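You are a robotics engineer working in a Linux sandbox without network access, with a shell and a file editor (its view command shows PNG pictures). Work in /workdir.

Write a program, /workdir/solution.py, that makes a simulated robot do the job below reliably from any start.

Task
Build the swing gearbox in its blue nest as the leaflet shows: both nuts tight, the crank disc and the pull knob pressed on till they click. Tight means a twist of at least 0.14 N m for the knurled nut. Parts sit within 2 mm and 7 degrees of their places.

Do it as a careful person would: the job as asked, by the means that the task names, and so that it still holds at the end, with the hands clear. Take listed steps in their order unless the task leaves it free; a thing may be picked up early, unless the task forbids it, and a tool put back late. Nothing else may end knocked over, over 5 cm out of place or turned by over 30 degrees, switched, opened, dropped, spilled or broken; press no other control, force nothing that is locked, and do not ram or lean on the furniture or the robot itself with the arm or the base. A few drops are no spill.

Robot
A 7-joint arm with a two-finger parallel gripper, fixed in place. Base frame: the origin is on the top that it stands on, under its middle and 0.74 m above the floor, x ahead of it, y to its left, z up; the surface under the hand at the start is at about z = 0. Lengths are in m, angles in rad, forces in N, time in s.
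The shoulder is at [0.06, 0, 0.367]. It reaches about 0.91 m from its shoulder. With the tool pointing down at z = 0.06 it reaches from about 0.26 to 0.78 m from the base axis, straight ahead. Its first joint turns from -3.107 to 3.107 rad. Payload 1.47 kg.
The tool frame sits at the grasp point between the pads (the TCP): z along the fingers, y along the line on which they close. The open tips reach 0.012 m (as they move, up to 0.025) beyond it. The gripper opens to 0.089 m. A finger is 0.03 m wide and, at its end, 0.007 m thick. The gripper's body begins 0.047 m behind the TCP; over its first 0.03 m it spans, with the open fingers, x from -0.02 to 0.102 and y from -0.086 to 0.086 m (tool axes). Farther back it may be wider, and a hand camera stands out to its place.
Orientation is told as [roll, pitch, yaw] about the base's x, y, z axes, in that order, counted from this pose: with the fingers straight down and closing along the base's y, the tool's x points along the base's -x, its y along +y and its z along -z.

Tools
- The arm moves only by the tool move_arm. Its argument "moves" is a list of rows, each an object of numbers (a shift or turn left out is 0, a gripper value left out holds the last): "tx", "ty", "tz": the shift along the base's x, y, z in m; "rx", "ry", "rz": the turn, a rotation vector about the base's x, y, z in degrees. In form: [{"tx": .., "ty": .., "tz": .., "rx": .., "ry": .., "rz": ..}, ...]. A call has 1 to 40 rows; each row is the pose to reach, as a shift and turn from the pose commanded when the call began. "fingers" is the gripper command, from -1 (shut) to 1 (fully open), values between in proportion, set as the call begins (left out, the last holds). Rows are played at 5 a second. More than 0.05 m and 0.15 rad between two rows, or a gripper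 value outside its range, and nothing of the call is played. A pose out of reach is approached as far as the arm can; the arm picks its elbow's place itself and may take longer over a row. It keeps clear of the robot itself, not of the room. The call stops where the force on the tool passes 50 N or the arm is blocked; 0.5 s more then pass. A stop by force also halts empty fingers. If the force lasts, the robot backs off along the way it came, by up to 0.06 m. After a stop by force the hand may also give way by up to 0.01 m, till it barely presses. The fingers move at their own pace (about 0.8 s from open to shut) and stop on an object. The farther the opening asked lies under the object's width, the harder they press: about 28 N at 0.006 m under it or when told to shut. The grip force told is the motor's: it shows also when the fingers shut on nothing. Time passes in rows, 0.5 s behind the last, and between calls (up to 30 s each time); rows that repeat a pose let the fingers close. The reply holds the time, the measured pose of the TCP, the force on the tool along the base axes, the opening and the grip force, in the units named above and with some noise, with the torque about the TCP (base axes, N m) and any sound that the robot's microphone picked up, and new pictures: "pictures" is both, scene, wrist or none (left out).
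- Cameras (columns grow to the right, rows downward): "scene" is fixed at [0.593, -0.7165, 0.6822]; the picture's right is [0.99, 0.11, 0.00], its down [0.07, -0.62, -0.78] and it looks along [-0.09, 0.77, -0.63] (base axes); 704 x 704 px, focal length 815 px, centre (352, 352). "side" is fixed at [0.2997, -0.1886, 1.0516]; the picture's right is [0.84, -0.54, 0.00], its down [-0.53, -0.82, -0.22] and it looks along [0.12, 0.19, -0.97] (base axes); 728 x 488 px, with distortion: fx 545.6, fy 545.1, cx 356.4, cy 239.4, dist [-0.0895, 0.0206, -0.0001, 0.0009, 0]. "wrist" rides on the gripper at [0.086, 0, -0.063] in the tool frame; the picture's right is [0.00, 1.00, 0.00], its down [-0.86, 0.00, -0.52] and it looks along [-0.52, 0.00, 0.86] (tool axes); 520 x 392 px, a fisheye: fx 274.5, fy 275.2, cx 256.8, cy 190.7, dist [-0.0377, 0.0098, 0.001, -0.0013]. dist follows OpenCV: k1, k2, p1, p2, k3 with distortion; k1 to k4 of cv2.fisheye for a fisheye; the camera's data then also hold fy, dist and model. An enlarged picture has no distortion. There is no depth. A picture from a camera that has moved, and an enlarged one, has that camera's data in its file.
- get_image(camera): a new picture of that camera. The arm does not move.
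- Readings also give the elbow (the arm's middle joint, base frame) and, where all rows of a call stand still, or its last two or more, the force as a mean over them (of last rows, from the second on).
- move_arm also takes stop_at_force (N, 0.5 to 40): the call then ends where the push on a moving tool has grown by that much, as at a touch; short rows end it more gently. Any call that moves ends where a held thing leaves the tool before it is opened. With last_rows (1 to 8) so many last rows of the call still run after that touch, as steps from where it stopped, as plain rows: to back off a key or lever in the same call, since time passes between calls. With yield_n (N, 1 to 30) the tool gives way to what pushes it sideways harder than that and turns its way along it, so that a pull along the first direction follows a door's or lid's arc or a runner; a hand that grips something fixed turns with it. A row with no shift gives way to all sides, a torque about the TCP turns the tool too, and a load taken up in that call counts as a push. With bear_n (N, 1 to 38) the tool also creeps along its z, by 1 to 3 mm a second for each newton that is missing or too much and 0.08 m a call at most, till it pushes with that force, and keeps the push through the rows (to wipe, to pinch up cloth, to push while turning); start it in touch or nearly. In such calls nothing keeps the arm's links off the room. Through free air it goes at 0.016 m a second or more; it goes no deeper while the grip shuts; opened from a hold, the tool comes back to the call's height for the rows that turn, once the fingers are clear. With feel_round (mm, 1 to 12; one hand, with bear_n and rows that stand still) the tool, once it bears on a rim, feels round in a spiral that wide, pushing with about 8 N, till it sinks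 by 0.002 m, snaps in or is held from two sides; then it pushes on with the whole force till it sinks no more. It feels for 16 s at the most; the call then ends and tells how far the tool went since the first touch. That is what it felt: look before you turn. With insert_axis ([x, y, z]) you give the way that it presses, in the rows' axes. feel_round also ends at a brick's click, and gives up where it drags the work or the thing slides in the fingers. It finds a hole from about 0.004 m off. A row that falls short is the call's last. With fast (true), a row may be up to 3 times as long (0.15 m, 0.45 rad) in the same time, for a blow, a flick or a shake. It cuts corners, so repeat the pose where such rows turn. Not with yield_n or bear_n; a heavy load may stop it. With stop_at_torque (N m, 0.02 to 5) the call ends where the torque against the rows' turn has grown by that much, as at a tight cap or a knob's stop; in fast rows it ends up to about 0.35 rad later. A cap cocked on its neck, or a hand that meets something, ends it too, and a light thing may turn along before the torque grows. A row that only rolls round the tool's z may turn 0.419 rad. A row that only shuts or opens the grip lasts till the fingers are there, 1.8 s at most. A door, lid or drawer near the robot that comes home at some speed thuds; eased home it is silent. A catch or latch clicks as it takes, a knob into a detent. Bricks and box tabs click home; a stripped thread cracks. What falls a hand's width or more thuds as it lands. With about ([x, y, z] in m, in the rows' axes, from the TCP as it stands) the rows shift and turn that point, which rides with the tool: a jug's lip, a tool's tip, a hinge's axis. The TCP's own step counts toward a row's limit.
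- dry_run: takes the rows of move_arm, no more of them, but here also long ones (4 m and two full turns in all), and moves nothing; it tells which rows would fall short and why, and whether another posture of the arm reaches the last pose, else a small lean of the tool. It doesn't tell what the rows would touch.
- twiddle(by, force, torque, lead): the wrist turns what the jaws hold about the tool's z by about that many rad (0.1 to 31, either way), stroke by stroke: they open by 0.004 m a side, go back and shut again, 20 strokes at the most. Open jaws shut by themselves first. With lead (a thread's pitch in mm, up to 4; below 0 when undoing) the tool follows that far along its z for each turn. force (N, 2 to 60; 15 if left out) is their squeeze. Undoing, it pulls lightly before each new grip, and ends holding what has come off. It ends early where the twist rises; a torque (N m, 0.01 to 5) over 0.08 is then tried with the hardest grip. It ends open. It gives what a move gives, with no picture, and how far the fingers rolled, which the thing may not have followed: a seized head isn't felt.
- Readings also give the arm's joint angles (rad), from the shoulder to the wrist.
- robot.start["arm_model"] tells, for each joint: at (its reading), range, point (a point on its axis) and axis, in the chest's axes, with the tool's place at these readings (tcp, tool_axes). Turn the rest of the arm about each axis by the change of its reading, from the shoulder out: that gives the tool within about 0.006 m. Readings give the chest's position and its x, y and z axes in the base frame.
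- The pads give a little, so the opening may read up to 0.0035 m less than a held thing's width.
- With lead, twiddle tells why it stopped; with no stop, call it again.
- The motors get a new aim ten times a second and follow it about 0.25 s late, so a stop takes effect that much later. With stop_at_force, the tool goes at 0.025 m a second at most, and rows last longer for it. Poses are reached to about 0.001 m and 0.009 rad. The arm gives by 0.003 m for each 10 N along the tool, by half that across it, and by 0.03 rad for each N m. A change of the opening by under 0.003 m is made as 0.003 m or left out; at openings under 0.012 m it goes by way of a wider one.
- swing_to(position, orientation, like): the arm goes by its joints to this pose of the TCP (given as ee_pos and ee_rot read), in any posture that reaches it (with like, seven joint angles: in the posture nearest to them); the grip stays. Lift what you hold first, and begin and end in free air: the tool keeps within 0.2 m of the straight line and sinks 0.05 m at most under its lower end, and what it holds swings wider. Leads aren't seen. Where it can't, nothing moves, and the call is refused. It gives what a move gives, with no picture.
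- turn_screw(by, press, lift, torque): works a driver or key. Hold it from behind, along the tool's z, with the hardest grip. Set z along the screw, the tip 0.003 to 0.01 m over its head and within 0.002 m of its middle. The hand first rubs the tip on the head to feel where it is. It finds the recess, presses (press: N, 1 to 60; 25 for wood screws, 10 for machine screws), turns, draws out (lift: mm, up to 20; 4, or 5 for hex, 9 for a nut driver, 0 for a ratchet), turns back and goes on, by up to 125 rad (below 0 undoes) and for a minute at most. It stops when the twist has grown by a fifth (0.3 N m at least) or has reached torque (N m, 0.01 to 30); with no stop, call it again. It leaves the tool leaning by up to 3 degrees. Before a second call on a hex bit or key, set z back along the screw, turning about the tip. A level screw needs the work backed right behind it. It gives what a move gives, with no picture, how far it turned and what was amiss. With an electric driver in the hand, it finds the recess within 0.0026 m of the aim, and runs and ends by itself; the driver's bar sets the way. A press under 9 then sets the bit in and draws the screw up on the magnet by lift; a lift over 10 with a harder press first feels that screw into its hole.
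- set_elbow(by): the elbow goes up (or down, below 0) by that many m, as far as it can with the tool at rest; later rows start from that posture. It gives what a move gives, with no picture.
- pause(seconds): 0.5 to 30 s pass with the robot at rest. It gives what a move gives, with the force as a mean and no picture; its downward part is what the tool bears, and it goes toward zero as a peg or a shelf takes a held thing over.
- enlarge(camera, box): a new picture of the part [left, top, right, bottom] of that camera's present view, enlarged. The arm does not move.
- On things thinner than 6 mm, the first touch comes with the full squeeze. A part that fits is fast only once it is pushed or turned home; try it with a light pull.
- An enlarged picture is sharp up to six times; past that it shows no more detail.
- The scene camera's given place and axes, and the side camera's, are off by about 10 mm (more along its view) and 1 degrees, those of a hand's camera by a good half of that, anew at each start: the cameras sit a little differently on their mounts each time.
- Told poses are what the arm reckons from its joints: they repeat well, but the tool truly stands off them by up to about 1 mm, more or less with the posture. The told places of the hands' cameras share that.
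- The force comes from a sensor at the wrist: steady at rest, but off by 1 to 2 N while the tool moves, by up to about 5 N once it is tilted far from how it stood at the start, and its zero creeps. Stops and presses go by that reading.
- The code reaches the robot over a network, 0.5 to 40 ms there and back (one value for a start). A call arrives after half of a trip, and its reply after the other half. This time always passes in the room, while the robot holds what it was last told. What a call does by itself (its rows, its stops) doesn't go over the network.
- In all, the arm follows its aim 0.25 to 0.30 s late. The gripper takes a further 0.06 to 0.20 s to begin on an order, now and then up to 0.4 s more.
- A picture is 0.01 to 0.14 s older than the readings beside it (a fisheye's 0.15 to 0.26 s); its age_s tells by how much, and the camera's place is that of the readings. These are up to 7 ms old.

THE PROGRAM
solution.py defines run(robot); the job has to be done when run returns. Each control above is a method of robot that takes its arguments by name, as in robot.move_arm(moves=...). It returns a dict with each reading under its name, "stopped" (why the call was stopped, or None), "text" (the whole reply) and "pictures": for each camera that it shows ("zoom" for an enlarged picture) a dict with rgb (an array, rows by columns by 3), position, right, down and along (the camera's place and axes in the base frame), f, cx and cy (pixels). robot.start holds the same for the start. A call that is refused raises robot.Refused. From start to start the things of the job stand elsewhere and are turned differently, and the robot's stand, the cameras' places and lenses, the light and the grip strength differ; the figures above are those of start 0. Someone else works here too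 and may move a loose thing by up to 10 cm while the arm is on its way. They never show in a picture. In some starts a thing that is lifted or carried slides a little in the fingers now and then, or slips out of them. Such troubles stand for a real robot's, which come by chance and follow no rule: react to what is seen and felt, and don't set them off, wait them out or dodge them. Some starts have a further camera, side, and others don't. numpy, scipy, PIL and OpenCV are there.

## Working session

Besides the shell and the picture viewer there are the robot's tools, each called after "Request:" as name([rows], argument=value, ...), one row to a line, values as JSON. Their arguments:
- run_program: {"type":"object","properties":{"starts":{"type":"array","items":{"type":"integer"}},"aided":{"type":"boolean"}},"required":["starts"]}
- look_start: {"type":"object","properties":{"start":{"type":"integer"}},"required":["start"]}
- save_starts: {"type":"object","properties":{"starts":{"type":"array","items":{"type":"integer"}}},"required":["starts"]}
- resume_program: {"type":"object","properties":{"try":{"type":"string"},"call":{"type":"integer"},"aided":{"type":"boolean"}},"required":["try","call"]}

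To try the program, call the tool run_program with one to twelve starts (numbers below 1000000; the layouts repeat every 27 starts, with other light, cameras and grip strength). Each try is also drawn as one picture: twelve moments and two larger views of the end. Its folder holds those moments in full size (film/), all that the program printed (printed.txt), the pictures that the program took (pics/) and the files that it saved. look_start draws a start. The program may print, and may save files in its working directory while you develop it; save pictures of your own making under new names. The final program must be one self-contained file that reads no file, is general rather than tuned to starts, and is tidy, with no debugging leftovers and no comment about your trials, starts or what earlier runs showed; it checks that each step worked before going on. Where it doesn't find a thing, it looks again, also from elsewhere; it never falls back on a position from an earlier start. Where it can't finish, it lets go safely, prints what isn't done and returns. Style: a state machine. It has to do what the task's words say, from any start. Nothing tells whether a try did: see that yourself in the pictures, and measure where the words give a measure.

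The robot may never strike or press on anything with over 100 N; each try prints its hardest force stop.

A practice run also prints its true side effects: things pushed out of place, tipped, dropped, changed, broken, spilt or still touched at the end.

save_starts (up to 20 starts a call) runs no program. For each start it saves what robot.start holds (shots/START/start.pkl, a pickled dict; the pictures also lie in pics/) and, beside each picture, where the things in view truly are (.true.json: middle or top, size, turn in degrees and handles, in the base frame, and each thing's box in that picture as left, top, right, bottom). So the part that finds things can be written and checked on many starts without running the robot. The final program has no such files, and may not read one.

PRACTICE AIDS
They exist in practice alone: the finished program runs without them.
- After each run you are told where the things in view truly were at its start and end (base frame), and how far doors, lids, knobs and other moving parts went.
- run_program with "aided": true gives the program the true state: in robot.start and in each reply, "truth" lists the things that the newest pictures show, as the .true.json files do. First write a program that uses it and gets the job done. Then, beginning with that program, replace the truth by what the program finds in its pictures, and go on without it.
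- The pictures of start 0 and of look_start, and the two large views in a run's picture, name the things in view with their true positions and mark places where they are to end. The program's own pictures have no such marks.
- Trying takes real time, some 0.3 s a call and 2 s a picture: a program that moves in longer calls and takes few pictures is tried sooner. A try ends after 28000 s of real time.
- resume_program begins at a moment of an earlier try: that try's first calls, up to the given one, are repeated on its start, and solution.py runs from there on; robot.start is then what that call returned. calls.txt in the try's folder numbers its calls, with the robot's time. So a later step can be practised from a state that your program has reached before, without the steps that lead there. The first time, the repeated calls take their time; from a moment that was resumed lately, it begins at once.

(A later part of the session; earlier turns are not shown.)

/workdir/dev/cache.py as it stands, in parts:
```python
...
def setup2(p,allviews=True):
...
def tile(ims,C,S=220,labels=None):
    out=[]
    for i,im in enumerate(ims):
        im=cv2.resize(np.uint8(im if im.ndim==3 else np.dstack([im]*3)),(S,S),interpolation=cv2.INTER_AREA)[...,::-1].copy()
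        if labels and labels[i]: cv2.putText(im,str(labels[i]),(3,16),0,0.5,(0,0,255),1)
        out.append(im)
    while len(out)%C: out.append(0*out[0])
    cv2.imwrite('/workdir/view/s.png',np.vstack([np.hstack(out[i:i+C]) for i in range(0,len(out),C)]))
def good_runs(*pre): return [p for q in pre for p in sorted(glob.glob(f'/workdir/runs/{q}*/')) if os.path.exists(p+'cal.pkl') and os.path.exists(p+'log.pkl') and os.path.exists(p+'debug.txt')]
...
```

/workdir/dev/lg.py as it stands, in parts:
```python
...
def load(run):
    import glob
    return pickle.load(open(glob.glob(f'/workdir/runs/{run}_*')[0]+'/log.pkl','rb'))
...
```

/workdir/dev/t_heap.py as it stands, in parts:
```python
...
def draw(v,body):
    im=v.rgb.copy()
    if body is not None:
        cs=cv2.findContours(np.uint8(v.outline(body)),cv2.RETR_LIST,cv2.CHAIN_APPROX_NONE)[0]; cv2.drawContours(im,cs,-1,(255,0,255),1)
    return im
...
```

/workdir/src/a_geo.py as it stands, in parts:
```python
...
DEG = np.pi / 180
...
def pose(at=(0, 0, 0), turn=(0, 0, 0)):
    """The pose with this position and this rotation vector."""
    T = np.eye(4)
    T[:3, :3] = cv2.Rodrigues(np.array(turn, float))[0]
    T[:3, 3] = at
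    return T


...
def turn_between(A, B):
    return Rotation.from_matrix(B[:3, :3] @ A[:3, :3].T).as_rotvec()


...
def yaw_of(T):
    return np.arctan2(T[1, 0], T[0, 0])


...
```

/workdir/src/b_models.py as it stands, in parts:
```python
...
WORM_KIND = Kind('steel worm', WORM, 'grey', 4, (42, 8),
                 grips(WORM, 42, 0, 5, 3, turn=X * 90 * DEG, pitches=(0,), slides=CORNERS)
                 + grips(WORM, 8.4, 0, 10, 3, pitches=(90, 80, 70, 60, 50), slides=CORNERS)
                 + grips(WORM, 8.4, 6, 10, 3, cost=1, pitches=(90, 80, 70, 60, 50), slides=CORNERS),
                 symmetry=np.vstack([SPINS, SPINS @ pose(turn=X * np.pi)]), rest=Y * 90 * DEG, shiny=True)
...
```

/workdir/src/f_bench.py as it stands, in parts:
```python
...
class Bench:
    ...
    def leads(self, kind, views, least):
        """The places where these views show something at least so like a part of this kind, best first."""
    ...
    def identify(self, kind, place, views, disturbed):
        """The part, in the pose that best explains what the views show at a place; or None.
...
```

```bash
cd /workdir && sed -n '/^def fit(/,/^def by_label/p' src/c_vis.py | head -75; cat > dev/t_439.py <<'E'
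from dev.cache import *
import dev.off as O
p=R('042_start439'); j,V=setup2(p); b=j.bench; k=WORM_KIND
print(j.eyes.trim[:3,3]*1000)
ims=[];lab=[]
for c in (41,110):
    ids=[i for i in range(c+1) if j.L[i][0]=='enlarge'][-3:]
    vs=[V(i) for i in ids]
    for i,v in zip(ids,vs):
        ld=b.leads(k,[v],0.3); part=b.identify(k,ld[0],[v],False) if ld else None
        print(i,[(l[:3,3]*1000,round(yaw_of(l)/DEG)) for l in ld],None if part is None else (part.middle*1000,part.pose[:3,2]))
        ims.append(draw(v,[b.nest]+[part]*(part is not None),k=1)[...,::-1]); lab.append(i)
tile(ims,3,380,lab)
E
./py -m dev.t_439
```

```text
def fit(scene, spread, blockers=()):
    """Finds the unknowns x for which the edges of scene(x) lie on edges in the pictures.

    scene(x) lists (view, camera pose, body); spread is how far from 0 each unknown may well be.
    Gives x and the share of the edges that were found.
    """
    spread = np.asarray(spread, float)
    random, u, support = np.random.default_rng(0), np.zeros(len(spread)), 0.0
    for reach in (1.0, 0.2, 0.0):
        trials = [scene((u + d) * spread) for d in np.vstack([0 * u, 0.02 * np.eye(len(u))])]
        groups = [Edges(sights[0][0], sights[0][2], list(blockers), [inverse(eye) @ b.pose for _, eye, b in sights])
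                  for sights in zip(*trials)]
        groups = [g for g in groups if len(g.pixels) > 5]
        if not groups:
            return u * spread, 0.0
        J = np.vstack([g.motion for g in groups]) / 0.02
        noise = np.concatenate([g.noise for g in groups])
        weight = np.concatenate([np.full(len(g.noise), min(1, 60 / len(g.noise))) for g in groups])
        sway = reach * np.linalg.norm(J, axis=1)
        width = int(np.clip(2.5 * np.percentile(sway, 90) + 3 * noise.max(), 4, 90))
        strength, offset = map(np.vstack, zip(*[g.measure(width) for g in groups]))
        blur = np.maximum(noise, 0.12 * sway)
        starts = [0 * u]
        if reach:
            sigma = float(np.median(blur))
            table = cv2.GaussianBlur(np.float32(strength), (2 * int(3 * sigma) + 1, 1), sigma)
            table = np.minimum(table * 2.5 * sigma, 1)
            tries = reach * random.normal(size=(2000, len(u))) * random.uniform(0.3, 1.3, (2000, 1))
            some = slice(None, None, 1 + len(J) // 500)
            column = np.clip(np.rint(tries @ J[some].T).astype(int) + width, 0, 2 * width)
            merit = table[some][np.arange(column.shape[1]), column] @ weight[some]
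            starts += list(tries[np.argsort(-merit)[:4]])
        results = []
        for d in starts:
            for sigma in np.linspace(1.5 * blur, noise, 8):
                error = offset - (J @ d)[:, None]
                likely = strength ** 2 * np.exp(-0.5 * (error / sigma[:, None]) ** 2)
                total = likely.sum(1) + 1e-9
                w = weight * total / (total + 0.15) / sigma ** 2
                pull = J.T @ (w * (likely * error).sum(1) / total) - (u + d)
                d = d + np.linalg.solve(J.T @ (w[:, None] * J) + np.eye(len(u)), pull)
            found = (strength * np.exp(-0.5 * ((offset - (J @ d)[:, None]) / (1.5 * noise[:, None])) ** 2)).max(1)
            results.append((found @ weight - 0.25 * (u + d) @ (u + d), found @ weight / weight.sum(), d))
        _, support, d = max(results, key=lambda result: result[0])
        u = u + d
    return u * spread, support


def fit_body(body, views, shift, turn=(0, 0, 0), blockers=(), axes=np.eye(3)):
    """Fits a body's pose, free to shift along and to turn about the given axes by about so much.

    The pose is as the last view has it; the cameras of the others may be a little off against that.
    """
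    def moved(x):
        return Body(body.shape, shifted(turned(body.pose, axes @ x[3:6], body.middle), axes @ x[:3]))

    def scene(x):
        trial, drifts = moved(x), np.r_[x[6:], 0, 0, 0].reshape(-1, 3)
        return [(view, shifted(view.eye, drift), trial) for view, drift in zip(views, drifts)]

    x, support = fit(scene, np.r_[shift, turn, [0.4 * MM] * 3 * (len(views) - 1)], blockers)
    return moved(x), support


def fit_best(shape, guesses, *how):
    """The best of the fits that begin at these poses."""
    return max((fit_body(Body(shape, guess), *how) for guess in guesses), key=lambda result: result[1])


def by_label(body, views):
[ 5.93  1.6  14.69]
35 [(array([ 225.32, -311.11,    0.  ]), 62), (array([ 229.21, -253.11,   10.  ]), -98)] (array([ 222.95, -312.47,    9.36]), array([0.3 , 0.91, 0.29]))
38 [(array([ 218.84, -314.26,    0.  ]), 72)] (array([ 219.13, -315.39,    9.25]), array([0.28, 0.91, 0.29]))
41 [(array([ 224.51, -317.06,    0.  ]), 72), (array([ 228.4 , -259.05,   10.  ]), -98)] (array([ 223.83, -317.09,    8.38]), array([0.28, 0.91, 0.32]))
104 [(array([ 223.34, -310.84,    0.  ]), 62)] (array([ 220.69, -311.82,    9.58]), array([0.28, 0.9 , 0.35]))
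107 [(array([ 161.75, -185.35,    0.  ]), -58), (array([ 179.33, -145.36,    9.  ]), -68), (array([ 289.22, -124.04,    0.  ]), -78)] None
110 [(array([ 222.53, -316.79,    0.  ]), 62), (array([ 218.85, -269.86,   16.  ]), 42), (array([ 230.47, -229.06,   10.  ]), -98)] (array([ 224.04, -317.49,    5.95]), array([0.43, 0.89, 0.15]))
```

View /workdir/view/s.png

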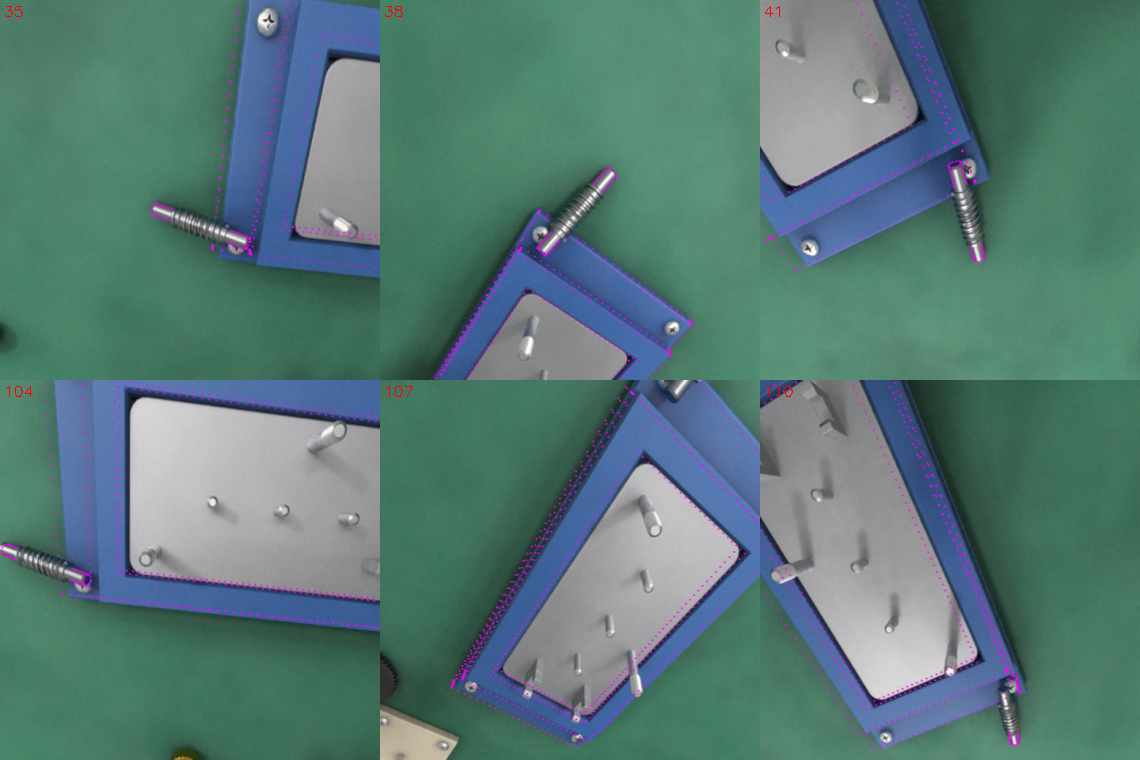

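```bash
cd /workdir && sed -n 1,54p src/e_eyes.py; cat > dev/t_drift.py <<'E'
from dev.cache import *
out=[]
for p in good_runs('025','026','027','028','029','030','031','032','042'):
    d=[np.linalg.norm([float(x) for x in l.split('[')[1].split()[:3]]) for l in open(p+'debug.txt') if l.startswith('sight')]
    trim=pickle.load(open(p+'cal.pkl','rb'))[0]
    if d: out.append((round(float(np.percentile(d,85)),1),p[-13:-1],np.round(trim[:3,3]*1000,1).tolist(),np.round(turn_between(np.eye(4),trim)/DEG,1).tolist()))
out.sort(reverse=True); print(len(out),[o[0] for o in out]); [print(o) for o in out[:6]]
print(np.std([o[2] for o in out],0),np.mean([o[2] for o in out],0),np.abs([o[2] for o in out]).max(0),np.std([o[3] for o in out],0))
E
./py -m dev.t_drift
```

```text
# ---------------------------------------------------------------- the cameras

class Eyes:
    """Takes pictures, and brings the hand's camera to where it sees a point."""

    def __init__(self, robot, arm):
        self.robot, self.arm = robot, arm
        self.first = {name: View(picture) for name, picture in robot.start['pictures'].items()}
        self.lens = self.first['wrist']
        self.mount = inverse(arm.tool) @ self.lens.told     # the hand's camera in the tool's frame, as told
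        self.trim = pose()                                  # and how it really sits against that
        self.on_hand(self.lens)
        self.trim_by_fingers([self.lens])

    def on_hand(self, view):
        view.eye = view.told @ self.trim
        view.tool, view.opening = view.told @ inverse(self.mount), self.arm.opening
        view.hand = [Body(hand_shape(view.opening), view.tool)]
        return view

    def picture(self, camera='wrist'):
        if camera != 'wrist':
            return View(self.robot.get_image(camera=camera)['pictures'][camera], self.first[camera].mat)
        self.arm.rest()
        return self.on_hand(View(self.robot.get_image(camera=camera)['pictures'][camera], self.lens.mat))

    def close_up(self, point, radius):
        """An enlarged picture, by the hand's camera, of a ball round a point."""
        self.arm.rest()
        seen = apply(inverse(self.arm.tool @ self.mount @ self.trim), point)
        half = np.clip(self.lens.focal[0] * np.arctan(radius / np.linalg.norm(seen)), 44, self.lens.size[1] / 2 - 2)
        middle = np.clip(self.lens.pixels(seen), half, self.lens.size - half)
        reply = self.robot.enlarge(camera='wrist', box=np.r_[middle - half, middle + half].tolist())
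        return self.on_hand(View(reply['pictures']['zoom'], self.lens.mat))

    def try_to_see(self, point, distance, angles, facing=None):
        """Brings the camera to that distance from a point, which it sees at one of these angles to the tool.

        The camera looks along facing as nearly as it can. Tells whether there was a way.
        """
        tools, eyes, costs = [], [], []
        for yaw, angle, lean in itertools.product(np.arange(0, 360, 20), angles, (-30, -15, 0, 15, 30, 45)):
            tool = pose(turn=np.cross(outward(point), Z) * lean * DEG) @ flat(0, 0, 0, yaw * DEG) @ DOWN
            sight = tool[:3, :3] @ [-np.sin(angle * DEG), 0, np.cos(angle * DEG)]
            eyes.append(point - distance * sight)
            tools.append(shifted(tool, eyes[-1] - apply(tool, self.mount[:3, 3])))
            costs.append(0.03 * abs(lean) + 10 * max(0, 0.75 + sight[2])
                         + (0 if facing is None else 8 * (1 + unit(tool[:3, 0] * [1, 1, 0]) @ facing)))
        lines = np.linspace(eyes, np.tile(point, (len(eyes), 1)), 40)[:-5]
        for body in self.arm.furniture + ROBOT:
            costs = np.where(body.distance(lines).min(0) < 12 * MM, np.inf, costs)
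        return self.arm.reach_best(tools, costs)
62 [2.4, 2.3, 2.3, 1.2, 1.2, 1.2, 1.1, 1.0, 1.0, 1.0, 1.0, 0.9, 0.9, 0.9, 0.9, 0.8, 0.8, 0.8, 0.8, 0.8, 0.8, 0.8, 0.8, 0.8, 0.8, 0.8, 0.8, 0.7, 0.7, 0.7, 0.7, 0.7, 0.7, 0.7, 0.7, 0.7, 0.7, 0.7, 0.7, 0.6, 0.6, 0.6, 0.6, 0.6, 0.6, 0.6, 0.6, 0.6, 0.6, 0.5, 0.5, 0.5, 0.5, 0.5, 0.5, 0.5, 0.5, 0.5, 0.4, 0.4, 0.4, 0.4]
(2.4, '030_start402', [3.8, -1.1, 9.8], [-0.1, -1.1, 1.2])
(2.3, '042_start439', [5.9, 1.6, 14.7], [0.1, -1.0, 1.6])
(2.3, '026_start350', [1.5, -2.3, 7.6], [0.3, -1.0, 1.4])
(1.2, '031_start413', [-1.1, -1.0, 0.4], [-0.5, -0.2, -0.0])
(1.2, '030_start389', [-0.3, -2.2, -4.1], [0.8, 0.6, -0.1])
(1.2, '026_start342', [-3.3, 1.2, 4.5], [-0.6, -0.1, 0.0])
[3.65 2.73 6.77] [-0.05  0.44 -0.47] [10.8  6.3 14.7] [0.34 0.38 0.44]
```

```bash
cd /workdir && wc -l src/*.py && cat build.sh && cat src/e_eyes.py
```

```text
   215 src/a_geo.py
   217 src/b_models.py
   298 src/c_vis.py
   313 src/d_arm.py
    93 src/e_eyes.py
   245 src/f_bench.py
   139 src/g_plan.py
   484 src/h_job.py
  2004 total
#!/bin/sh
cd /workdir
if [ -n "$1" ]; then cat src/[a-z]_*.py dev/wrap.py dev/$1.py > solution.py
else cat src/[a-z]_*.py | grep -v '^ *debug(' > solution.py; fi
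python -c "import ast;ast.parse(open('solution.py').read())" && wc -l solution.py


# ---------------------------------------------------------------- the cameras

class Eyes:
    """Takes pictures, and brings the hand's camera to where it sees a point."""

    def __init__(self, robot, arm):
        self.robot, self.arm = robot, arm
        self.first = {name: View(picture) for name, picture in robot.start['pictures'].items()}
        self.lens = self.first['wrist']
        self.mount = inverse(arm.tool) @ self.lens.told     # the hand's camera in the tool's frame, as told
        self.trim = pose()                                  # and how it really sits against that
        self.on_hand(self.lens)
        self.trim_by_fingers([self.lens])

    def on_hand(self, view):
        view.eye = view.told @ self.trim
        view.tool, view.opening = view.told @ inverse(self.mount), self.arm.opening
        view.hand = [Body(hand_shape(view.opening), view.tool)]
        return view

    def picture(self, camera='wrist'):
        if camera != 'wrist':
            return View(self.robot.get_image(camera=camera)['pictures'][camera], self.first[camera].mat)
        self.arm.rest()
        return self.on_hand(View(self.robot.get_image(camera=camera)['pictures'][camera], self.lens.mat))

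    def close_up(self, point, radius):
        """An enlarged picture, by the hand's camera, of a ball round a point."""
        self.arm.rest()
        seen = apply(inverse(self.arm.tool @ self.mount @ self.trim), point)
        half = np.clip(self.lens.focal[0] * np.arctan(radius / np.linalg.norm(seen)), 44, self.lens.size[1] / 2 - 2)
        middle = np.clip(self.lens.pixels(seen), half, self.lens.size - half)
        reply = self.robot.enlarge(camera='wrist', box=np.r_[middle - half, middle + half].tolist())
        return self.on_hand(View(reply['pictures']['zoom'], self.lens.mat))

    def try_to_see(self, point, distance, angles, facing=None):
        """Brings the camera to that distance from a point, which it sees at one of these angles to the tool.

        The camera looks along facing as nearly as it can. Tells whether there was a way.
        """
        tools, eyes, costs = [], [], []
        for yaw, angle, lean in itertools.product(np.arange(0, 360, 20), angles, (-30, -15, 0, 15, 30, 45)):
            tool = pose(turn=np.cross(outward(point), Z) * lean * DEG) @ flat(0, 0, 0, yaw * DEG) @ DOWN
            sight = tool[:3, :3] @ [-np.sin(angle * DEG), 0, np.cos(angle * DEG)]
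            eyes.append(point - distance * sight)
            tools.append(shifted(tool, eyes[-1] - apply(tool, self.mount[:3, 3])))
            costs.append(0.03 * abs(lean) + 10 * max(0, 0.75 + sight[2])
                         + (0 if facing is None else 8 * (1 + unit(tool[:3, 0] * [1, 1, 0]) @ facing)))
        lines = np.linspace(eyes, np.tile(point, (len(eyes), 1)), 40)[:-5]
        for body in self.arm.furniture + ROBOT:
            costs = np.where(body.distance(lines).min(0) < 12 * MM, np.inf, costs)
        return self.arm.reach_best(tools, costs)

    def go_and_see(self, *where):
        if not self.try_to_see(*where):
            raise Trouble('there is no way to a good view')

    def retrim(self, trim, views):
        self.trim = trim
        for view in views:
            view.eye = view.told @ trim

    def trim_by_fingers(self, views):
        """Finds roughly how the camera sits, from where it sees the fingers."""
        sights = [(copy.copy(view), Body(fingers_shape(view.opening), view.tool)) for view in views]
        for view, _ in sights:
            view.hand = []
        x, _ = fit(lambda x: [(view, view.told @ pose(x[:3], x[3:]), fingers) for view, fingers in sights],
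                   np.r_[5 * MM, 5 * MM, 10 * MM, [0.5 * DEG] * 3])
        self.retrim(pose(x[:3], x[3:]), views)

    def trim_by_nest(self, views, nests):
        """Refines how the camera sits so that the nest, as each view has it, is in one place; gives that place."""
        tips = apply(inverse(self.mount), fingers_shape(FULL_OPENING).points[::25])
        corners, level = NEST.points[::40], flat(*nests[-1][:2, 3], 0, yaw_of(nests[-1]))
        spread = np.r_[[3 * MM] * 3, [0.6 * DEG] * 3, 0.01, 0.01, MM, 0.05, [0.5 * MM] * 3 * len(views)]

        def moved(x):
            return self.trim @ pose(x[:3], x[3:6]), level @ flat(*x[6:10])

        def misfit(u):
            trim, nest = moved(u * spread)
            errors = [self.lens.pixels(apply(inverse(trim), tips)) - self.lens.pixels(apply(inverse(self.trim), tips))]
            for view, seen, drift in zip(views, nests, (u * spread)[10:].reshape(-1, 3)):
                eye = shifted(view.told @ trim, drift)
                errors.append(view.pixels(apply(inverse(eye) @ nest, corners)) - view.project(apply(seen, corners)))
            return np.r_[u, np.vstack(errors).ravel()]

        trim, nest = moved(least_squares(misfit, 0 * spread).x * spread)
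        self.retrim(trim, views)
        return nest
```

```bash
cd /workdir && cat src/c_vis.py && cat dev/cache.py && cat dev/t_drift.py
```

```text
# ---------------------------------------------------------------- pictures

@dataclass
class Patch:
    """A patch of colour: its place (x along its length), size, pixels, and how much mat lies round it."""
    pose: np.ndarray
    length: float
    width: float
    area: np.ndarray
    on_mat: float


class View:
    """One picture, its camera, and its colours as they compare with the bench's mat."""

    def __init__(self, picture, mat=None):
        self.rgb = picture['rgb']
        self.size = np.array(self.rgb.shape[1::-1])
        self.told = self.eye = frame(picture['right'], picture['down'], picture['along'], picture['position'])
        self.focal = np.array([picture['f'], picture.get('fy', picture['f'])])
        self.centre = np.array([picture['cx'], picture['cy']])
        self.fisheye, self.dist = picture.get('model') == 'fisheye', picture.get('dist', (0, 0))
        self.hand = []
        self.smooth = cv2.GaussianBlur(self.rgb.astype(np.float32), (0, 0), 0.9)
        red, green, blue = np.moveaxis(np.log(self.smooth + 6), -1, 0)
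        tint = np.dstack([red - green, blue - green, green])
        greenish = (red - green < -0.3) & (blue < green) & (green > 3.4)
        self.mat = np.median(tint[greenish], 0) if greenish.mean() > 0.02 or mat is None else mat
        self.tint = tint - self.mat

    def bend(self, r):
        """The distance from the picture's centre, over the focal length, for a ray of slope r."""
        r = np.arctan(r) if self.fisheye else r
        return r * (1 + self.dist[0] * r ** 2 + self.dist[1] * r ** 4)

    def pixels(self, points):
        """The pixels of points given in the camera's frame."""
        slope = points[..., :2] / np.maximum(points[..., 2:], 1e-4)
        r = np.linalg.norm(slope, axis=-1, keepdims=True) + 1e-12
        return self.centre + self.focal * slope * self.bend(r) / r

    def project(self, points):
        return self.pixels(apply(inverse(self.eye), points))

    def ground(self, pixels, height=0.0):
        """Where the rays of these pixels meet a level plane."""
        bent = (np.asarray(pixels, float) - self.centre) / self.focal
        radius = np.linalg.norm(bent, axis=-1, keepdims=True) + 1e-12
        slopes = np.tan(np.linspace(0, 1.4 if self.fisheye else 1.1, 400))
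        slope = bent / radius * np.interp(radius, self.bend(slopes), slopes)
        rays = np.concatenate([slope, np.ones_like(radius)], -1) @ self.eye[:3, :3].T
        return self.eye[:3, 3] + rays * (height - self.eye[2, 3]) / np.minimum(rays[..., 2:], -1e-3)

    def inside(self, pixels, border=2):
        return np.all((pixels > border) & (pixels < self.size - 1 - border), -1)

    def scale(self, point):
        """Pixels to the metre at a point."""
        return self.focal[0] / max(apply(inverse(self.eye), point)[2], 0.01)

    def hidden(self, points, bodies):
        hidden = np.zeros(len(points), bool)
        for body in bodies + self.hand:
            T = inverse(body.pose)
            slack = 0.8 * MM if any(body is hand for hand in self.hand) else -0.2 * MM
            hidden |= body.shape.hides(apply(T, points), apply(T, self.eye[:3, 3]), slack)
        return hidden

    def mask(self, colour):
        """The pixels of a named colour."""
        red, blue, light = np.moveaxis(self.tint, -1, 0)
        neutral = (red > 0.27) & (red < 0.85) & (blue > -0.12) & (blue < 0.42)
        if colour == 'mat':
            return (red < np.where(light < -0.7, 0.16, 0.27)) & (np.abs(blue - 0.3 * red) < 0.17)
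        if colour == 'blue':
            return (blue > 0.45) & (red < 0.45)
        if colour == 'red':
            return (red > 0.95) & (blue > -0.3)
        if colour == 'yellow':
            return blue < -0.35
        if colour == 'black':
            return (neutral & (light < -0.2)) | ((np.abs(red - 0.2) < 0.1) & (light < -0.7))
        if colour == 'cream':
            return (red > 0.2) & (red < 0.75) & (blue > -0.2) & (blue < 0.12)
        if colour == 'white':
            return neutral & (light > -0.2)
        return neutral

    def silhouette(self, mask):
        """The view with no other edges than those of a mask."""
        view = copy.copy(self)
        view.smooth = cv2.GaussianBlur(np.dstack([np.float32(mask) * 100] * 3), (0, 0), 1.5)
        return view

    def outline(self, body):
        """The pixels that a body covers."""
        mask = np.zeros(self.rgb.shape[:2], np.uint8)
        T, border = inverse(self.eye) @ body.pose, np.float32([(0, 0), (1, 0), (1, 1), (0, 1)] * self.size)
        for hull in body.shape.hulls:
            points = apply(T, hull)
            points = points[points[:, 2] > 0.01]
            if len(points) > 2:
                area, shown = cv2.intersectConvexConvex(cv2.convexHull(np.float32(self.pixels(points))), border)
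                if area > 0:
                    cv2.fillConvexPoly(mask, np.int32(shown * 8), 1, shift=3)
        return mask > 0

    def clear(self, bodies=()):
        """The pixels that neither the hand nor any of these bodies covers."""
        covered = np.zeros(self.rgb.shape[:2], np.uint8)
        for body in [*self.hand, *bodies]:
            covered |= self.outline(body)
        return cv2.dilate(covered, np.ones((7, 7))) == 0

    def sample(self, image, points):
        """An image's values at the pixels of some points; 0 outside the picture."""
        pixels = self.project(points)
        column, row = np.moveaxis(np.clip(np.rint(pixels), 0, self.size - 1).astype(int), -1, 0)
        return image[row, column] * self.inside(pixels, 0)

    def patches(self, mask, height, closing=1):
        """The connected patches of a mask, as they would lie on a level plane."""
        mask = cv2.morphologyEx(np.uint8(mask), cv2.MORPH_CLOSE, np.ones((2 * closing + 1,) * 2))
        mat = self.mask('mat')
        found = []
        for contour in cv2.findContours(mask, cv2.RETR_EXTERNAL, cv2.CHAIN_APPROX_NONE)[0]:
            if len(contour) < 8:
                continue
            border = np.float32(self.ground(contour[:, 0], height)[:, :2] / MM)
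            (x, y), sides, angle = cv2.minAreaRect(border)
            area = cv2.drawContours(np.zeros_like(mask), [contour], 0, 1, -1)
            ring = cv2.dilate(area, np.ones((11, 11))) > cv2.dilate(area, np.ones((5, 5)))
            found.append(Patch(flat(x * MM, y * MM, height, (angle + 90 * (sides[1] > sides[0])) * DEG),
                               max(sides) * MM, min(sides) * MM, area > 0, mat[ring].mean() if ring.any() else 0.0))
        return found

    def contrasts(self, pixels, normals, width, run):
        """Colour steps along each normal, averaged over a run of edge: their strengths and offsets."""
        offsets = np.arange(-width - 2, width + 3)
        across = pixels[:, None] + offsets[:, None] * normals[:, None]
        tangents = normals[:, None, ::-1] * [1, -1]
        profile = np.mean([cv2.remap(self.smooth, np.float32(across + s * run * tangents), None, cv2.INTER_LINEAR,
                                     borderMode=cv2.BORDER_REPLICATE) for s in np.linspace(-1, 1, 7)], 0)
        change = profile[:, 2:] - profile[:, :-2]
        step = np.sqrt((change ** 2).mean(2) + 4 * change.var(2))
        before, here, after = step[:, :-2], step[:, 1:-1], step[:, 2:]
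        contrast = here / (profile[:, 2:-2].mean(2) + 40)
        strength = ((here >= before) & (here > after)) * contrast ** 2 / (contrast ** 2 + 0.05 ** 2)
        shift = np.clip((after - before) / (2 * (2 * here - before - after) + 1e-6), -0.5, 0.5)
        return strength, offsets[2:-2] + shift


class Edges:
    """The visible edges of a body in a view, and how they move with the unknowns of a fit."""

    def __init__(self, view, body, blockers, places):
        eye = inverse(places[0])[:3, 3]
        points, tangents = body.shape.edges(eye)
        pixels = view.pixels(apply(places[0], points))
        keep = view.inside(pixels) & (apply(places[0], points)[:, 2] > 0.01)
        keep[keep] = ~view.hidden(apply(body.pose, points[keep]),
                                  [body] + [b for b in blockers if b.shape is not body.shape])
        points, tangents, self.pixels = points[keep], tangents[keep], pixels[keep]
        self.normals = unit(view.pixels(apply(places[0], points + 1e-4 * tangents)) - self.pixels)[:, ::-1] * [1, -1]
        self.motion = np.stack([((view.pixels(apply(T, points)) - self.pixels) * self.normals).sum(1)
                                for T in places[1:]], 1)
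        self.view, self.scale = view, view.scale(body.middle)
        self.noise = np.full(len(points), np.hypot(0.6, 0.12 * MM * self.scale))

    def measure(self, width):
        return self.view.contrasts(self.pixels, self.normals, width, max(1.5, 0.9 * MM * self.scale))


def fit(scene, spread, blockers=()):
    """Finds the unknowns x for which the edges of scene(x) lie on edges in the pictures.

    scene(x) lists (view, camera pose, body); spread is how far from 0 each unknown may well be.
    Gives x and the share of the edges that were found.
    """
    spread = np.asarray(spread, float)
    random, u, support = np.random.default_rng(0), np.zeros(len(spread)), 0.0
    for reach in (1.0, 0.2, 0.0):
        trials = [scene((u + d) * spread) for d in np.vstack([0 * u, 0.02 * np.eye(len(u))])]
        groups = [Edges(sights[0][0], sights[0][2], list(blockers), [inverse(eye) @ b.pose for _, eye, b in sights])
                  for sights in zip(*trials)]
        groups = [g for g in groups if len(g.pixels) > 5]
        if not groups:
            return u * spread, 0.0
        J = np.vstack([g.motion for g in groups]) / 0.02
        noise = np.concatenate([g.noise for g in groups])
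        weight = np.concatenate([np.full(len(g.noise), min(1, 60 / len(g.noise))) for g in groups])
        sway = reach * np.linalg.norm(J, axis=1)
        width = int(np.clip(2.5 * np.percentile(sway, 90) + 3 * noise.max(), 4, 90))
        strength, offset = map(np.vstack, zip(*[g.measure(width) for g in groups]))
        blur = np.maximum(noise, 0.12 * sway)
        starts = [0 * u]
        if reach:
            sigma = float(np.median(blur))
            table = cv2.GaussianBlur(np.float32(strength), (2 * int(3 * sigma) + 1, 1), sigma)
            table = np.minimum(table * 2.5 * sigma, 1)
            tries = reach * random.normal(size=(2000, len(u))) * random.uniform(0.3, 1.3, (2000, 1))
            some = slice(None, None, 1 + len(J) // 500)
            column = np.clip(np.rint(tries @ J[some].T).astype(int) + width, 0, 2 * width)
            merit = table[some][np.arange(column.shape[1]), column] @ weight[some]
            starts += list(tries[np.argsort(-merit)[:4]])
        results = []
        for d in starts:
            for sigma in np.linspace(1.5 * blur, noise, 8):
                error = offset - (J @ d)[:, None]
                likely = strength ** 2 * np.exp(-0.5 * (error / sigma[:, None]) ** 2)
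                total = likely.sum(1) + 1e-9
                w = weight * total / (total + 0.15) / sigma ** 2
                pull = J.T @ (w * (likely * error).sum(1) / total) - (u + d)
                d = d + np.linalg.solve(J.T @ (w[:, None] * J) + np.eye(len(u)), pull)
            found = (strength * np.exp(-0.5 * ((offset - (J @ d)[:, None]) / (1.5 * noise[:, None])) ** 2)).max(1)
            results.append((found @ weight - 0.25 * (u + d) @ (u + d), found @ weight / weight.sum(), d))
        _, support, d = max(results, key=lambda result: result[0])
        u = u + d
    return u * spread, support


def fit_body(body, views, shift, turn=(0, 0, 0), blockers=(), axes=np.eye(3)):
    """Fits a body's pose, free to shift along and to turn about the given axes by about so much.

    The pose is as the last view has it; the cameras of the others may be a little off against that.
    """
    def moved(x):
        return Body(body.shape, shifted(turned(body.pose, axes @ x[3:6], body.middle), axes @ x[:3]))

    def scene(x):
        trial, drifts = moved(x), np.r_[x[6:], 0, 0, 0].reshape(-1, 3)
        return [(view, shifted(view.eye, drift), trial) for view, drift in zip(views, drifts)]

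    x, support = fit(scene, np.r_[shift, turn, [0.4 * MM] * 3 * (len(views) - 1)], blockers)
    return moved(x), support


def fit_best(shape, guesses, *how):
    """The best of the fits that begin at these poses."""
    return max((fit_body(Body(shape, guess), *how) for guess in guesses), key=lambda result: result[1])


def by_label(body, views):
    """The body; if it is the cover, with its top up and its label at the end where the views are redder."""
    def redness(T):
        return sum(view.sample(view.tint[..., 0], apply(T, ON_LABEL)).mean() for view in views)

    top_up = turned(body.pose, body.pose[:3, 0] * np.pi * (body.pose[2, 2] < 0), body.middle)
    return Body(COVER, max(top_up @ SPINS[::18], key=redness)) if body.shape is COVER else body


def by_pin(body, view):
    """The body; if it is the crank disc and about upright, turned so that its pin is where the view shows it."""
    if body.shape is not DISC or body.pose[2, 2] < 0.5:
        return body
    steel = view.clear() & ~view.mask('red')
    top = (CRANK_PIN.points + CRANK_PIN.middle) * [0.5, 0.5, 0] + CRANK_PIN.high * Z
    trials = [fit_body(Body(CRANK_PIN, T), [view], np.array([0.4, 0.7, 0.3]) * MM, axes=T[:3, :3])
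              for T in body.pose @ SPINS]
    pin, _ = max(trials, key=lambda trial: trial[1] + 0.5 * view.sample(steel, apply(trial[0].pose, top)).mean())
    x, y, _ = apply(inverse(body.pose), pin.middle)
    return Body(DISC, body.pose @ flat(0, 0, 0, np.arctan2(y, x)))


def find_nest(views):
    """The pose of the blue patch most like the nest, but for half a turn; or None."""
    found = []
    for view in views:
        for patch in view.patches(view.mask('blue'), 10 * MM):
            misfit = abs(np.log(patch.length / 0.175 + 1e-9)) + abs(np.log(patch.width / 0.09 + 1e-9))
            if misfit < 0.8 and patch.on_mat > 0.3 and np.linalg.norm((patch.pose[:3, 3] - SHOULDER)[:2]) < 0.85:
                found.append((misfit - 0.3 * patch.on_mat, shifted(patch.pose, -10 * MM * Z)))
    return min(found, key=lambda item: item[0])[1] if found else None


def find_leaflet(views, nest):
    """The leaflet's pose, from the line where its paper meets the mat behind the nest; or None."""
    xs = np.linspace(-205, 205, 28)
    paper = [(x, 6, 6) for x in xs] + [(x, 6, 6) for x in (-205, -198, 198, 205) for _ in range(3)]
    mat = [(x, -8, 0) for x in xs] + [(x, 2, 0) for x in (-222, -215, 215, 222) for _ in range(3)]
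    points, sign = np.array(paper + mat) * MM, np.repeat([1, -1], len(paper))
    images = [cv2.blur(np.float32(1 - 2 * view.mask('mat')) * view.clear(ROBOT), (3, 3)) for view in views]
    random, best, spread = np.random.default_rng(0), np.array([0, 0.17, 0]), np.array([0.2, 0.1, 0.22])
    for count in (5000, 1200, 500):
        x, y, yaw = (best + spread * random.uniform(-1, 1, (count, 3))).T[..., None]
        at = apply(nest, np.stack([x + np.cos(yaw) * points[:, 0] - np.sin(yaw) * points[:, 1],
                                   y + np.sin(yaw) * points[:, 0] + np.cos(yaw) * points[:, 1],
                                   0 * x + points[:, 2]], -1))
        seen = np.clip(sum(view.sample(image, at) for view, image in zip(views, images)), -1, 1)
        merit = (seen * sign).mean(1)
        best, spread = np.c_[x, y, yaw][merit.argmax()], spread * [0.35, 0.15, 0.2]
    if merit.max() < 0.6:
        return None
    board = Body(LEAFLET.shape, nest @ flat(best[0], best[1], 0, best[2]) @ LEAFLET.pose)
    board, _ = fit_body(board, views, (4 * MM, 2 * MM, 0.1 * MM), (0, 0, 0.7 * DEG), ROBOT, nest[:3, :3])
    return board.pose @ inverse(LEAFLET.pose)
from dev.off import *
import os
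KN={'steel worm':WORM_KIND,'crank gear':CRANK_KIND,'idler gear':IDLER_KIND,'worm gear':WHITE_KIND,'gearbox cover':COVER_KIND,'knurled nut':NUT_KIND,'pull knob':KNOB_KIND,'crank disc':DISC_KIND}
def setup(p):
    """job with bench, and views; calibration is cached"""
    f=p+'cal.pkl'
    if not os.path.exists(f):
        j,V=calibrated(p); pickle.dump((j.eyes.trim,j.nest.pose,j.plate.pose,j.arm.furniture[1].pose),open(f,'wb'))
    trim,nest,plate,leaf=pickle.load(open(f,'rb'))
    L=loadp(p); j=Job(Replay(L)); j.eyes.retrim(trim,[j.eyes.lens]); V=views(L,j.eyes)
    j.arm.furniture=[Body(LEAFLET.shape,leaf@LEAFLET.pose),Body(LEAFLET_BACK,leaf),Body(WALLS,nest)]; j.arm.work,j.arm.floor=[Body(WORKSPACE,nest)],Arm.CLUTTER
    j.bench=Bench(nest,plate,j.arm.furniture); j.overview=[V[0],V[2]]; j.L=L
    return j,V
def setup2(p,allviews=True):
    trim,nest,plate,leaf=pickle.load(open(p+'cal.pkl','rb'))
    L=loadp(p); j=Job(Replay(L)); j.eyes.retrim(trim,[j.eyes.lens])
    j.arm.furniture=[Body(LEAFLET.shape,leaf@LEAFLET.pose),Body(LEAFLET_BACK,leaf),Body(WALLS,nest)]; j.arm.work,j.arm.floor=[Body(WORKSPACE,nest)],Arm.CLUTTER
    j.bench=Bench(nest,plate,j.arm.furniture); j.L=L; j.planner=Planner(j.arm,j.bench)
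    def V(i):
        j.arm.read(next(r for n,k,r in L[i::-1] if 'ee_pos' in r)); n,k,r=L[i]
        v=j.eyes.on_hand(View(next(iter(r['pictures'].values())),j.eyes.lens.mat)); v.truth=r.get('truth'); return v
    j.overview=[V(i) for i in [i for i,(n,k,r) in enumerate(L) if n=='get_image'][:2]]
    for v in j.overview: j.bench.note(v)
    return j,V
def R(s): return sorted(glob.glob(f'/workdir/runs/{s}/'))[-1]
import re
def events(p):
    """(state, step index, last picture call, line) for each line of a run's debug log"""
    call=None; state=None; done=-1
    for line in open(p+'debug.txt'):
        m=re.match(r'  #(\d+) (enlarge|get_image)',line)
        if m: call=int(m[1])
        if line.startswith('STATE'): state=line.split()[1]
        if line.startswith('STEP'): done+=1
        if line.startswith('EXTRA'): state='extra'
        yield state,done,call,line.strip()
def build_to(b,n): b.built=[b.built[0]]+[Body(s.kind.shape,s.seat) for s in STEPS[:n]]
def tile(ims,C,S=220,labels=None):
    out=[]
    for i,im in enumerate(ims):
        im=cv2.resize(np.uint8(im if im.ndim==3 else np.dstack([im]*3)),(S,S),interpolation=cv2.INTER_AREA)[...,::-1].copy()
        if labels and labels[i]: cv2.putText(im,str(labels[i]),(3,16),0,0.5,(0,0,255),1)
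        out.append(im)
    while len(out)%C: out.append(0*out[0])
    cv2.imwrite('/workdir/view/s.png',np.vstack([np.hstack(out[i:i+C]) for i in range(0,len(out),C)]))
def good_runs(*pre): return [p for q in pre for p in sorted(glob.glob(f'/workdir/runs/{q}*/')) if os.path.exists(p+'cal.pkl') and os.path.exists(p+'log.pkl') and os.path.exists(p+'debug.txt')]
def route(a,s,e): return next(filter(a.passable,a.routes(s,e)),None)
from dev.cache import *
out=[]
for p in good_runs('025','026','027','028','029','030','031','032','042'):
    d=[np.linalg.norm([float(x) for x in l.split('[')[1].split()[:3]]) for l in open(p+'debug.txt') if l.startswith('sight')]
    trim=pickle.load(open(p+'cal.pkl','rb'))[0]
    if d: out.append((round(float(np.percentile(d,85)),1),p[-13:-1],np.round(trim[:3,3]*1000,1).tolist(),np.round(turn_between(np.eye(4),trim)/DEG,1).tolist()))
out.sort(reverse=True); print(len(out),[o[0] for o in out]); [print(o) for o in out[:6]]
print(np.std([o[2] for o in out],0),np.mean([o[2] for o in out],0),np.abs([o[2] for o in out]).max(0),np.std([o[3] for o in out],0))
```

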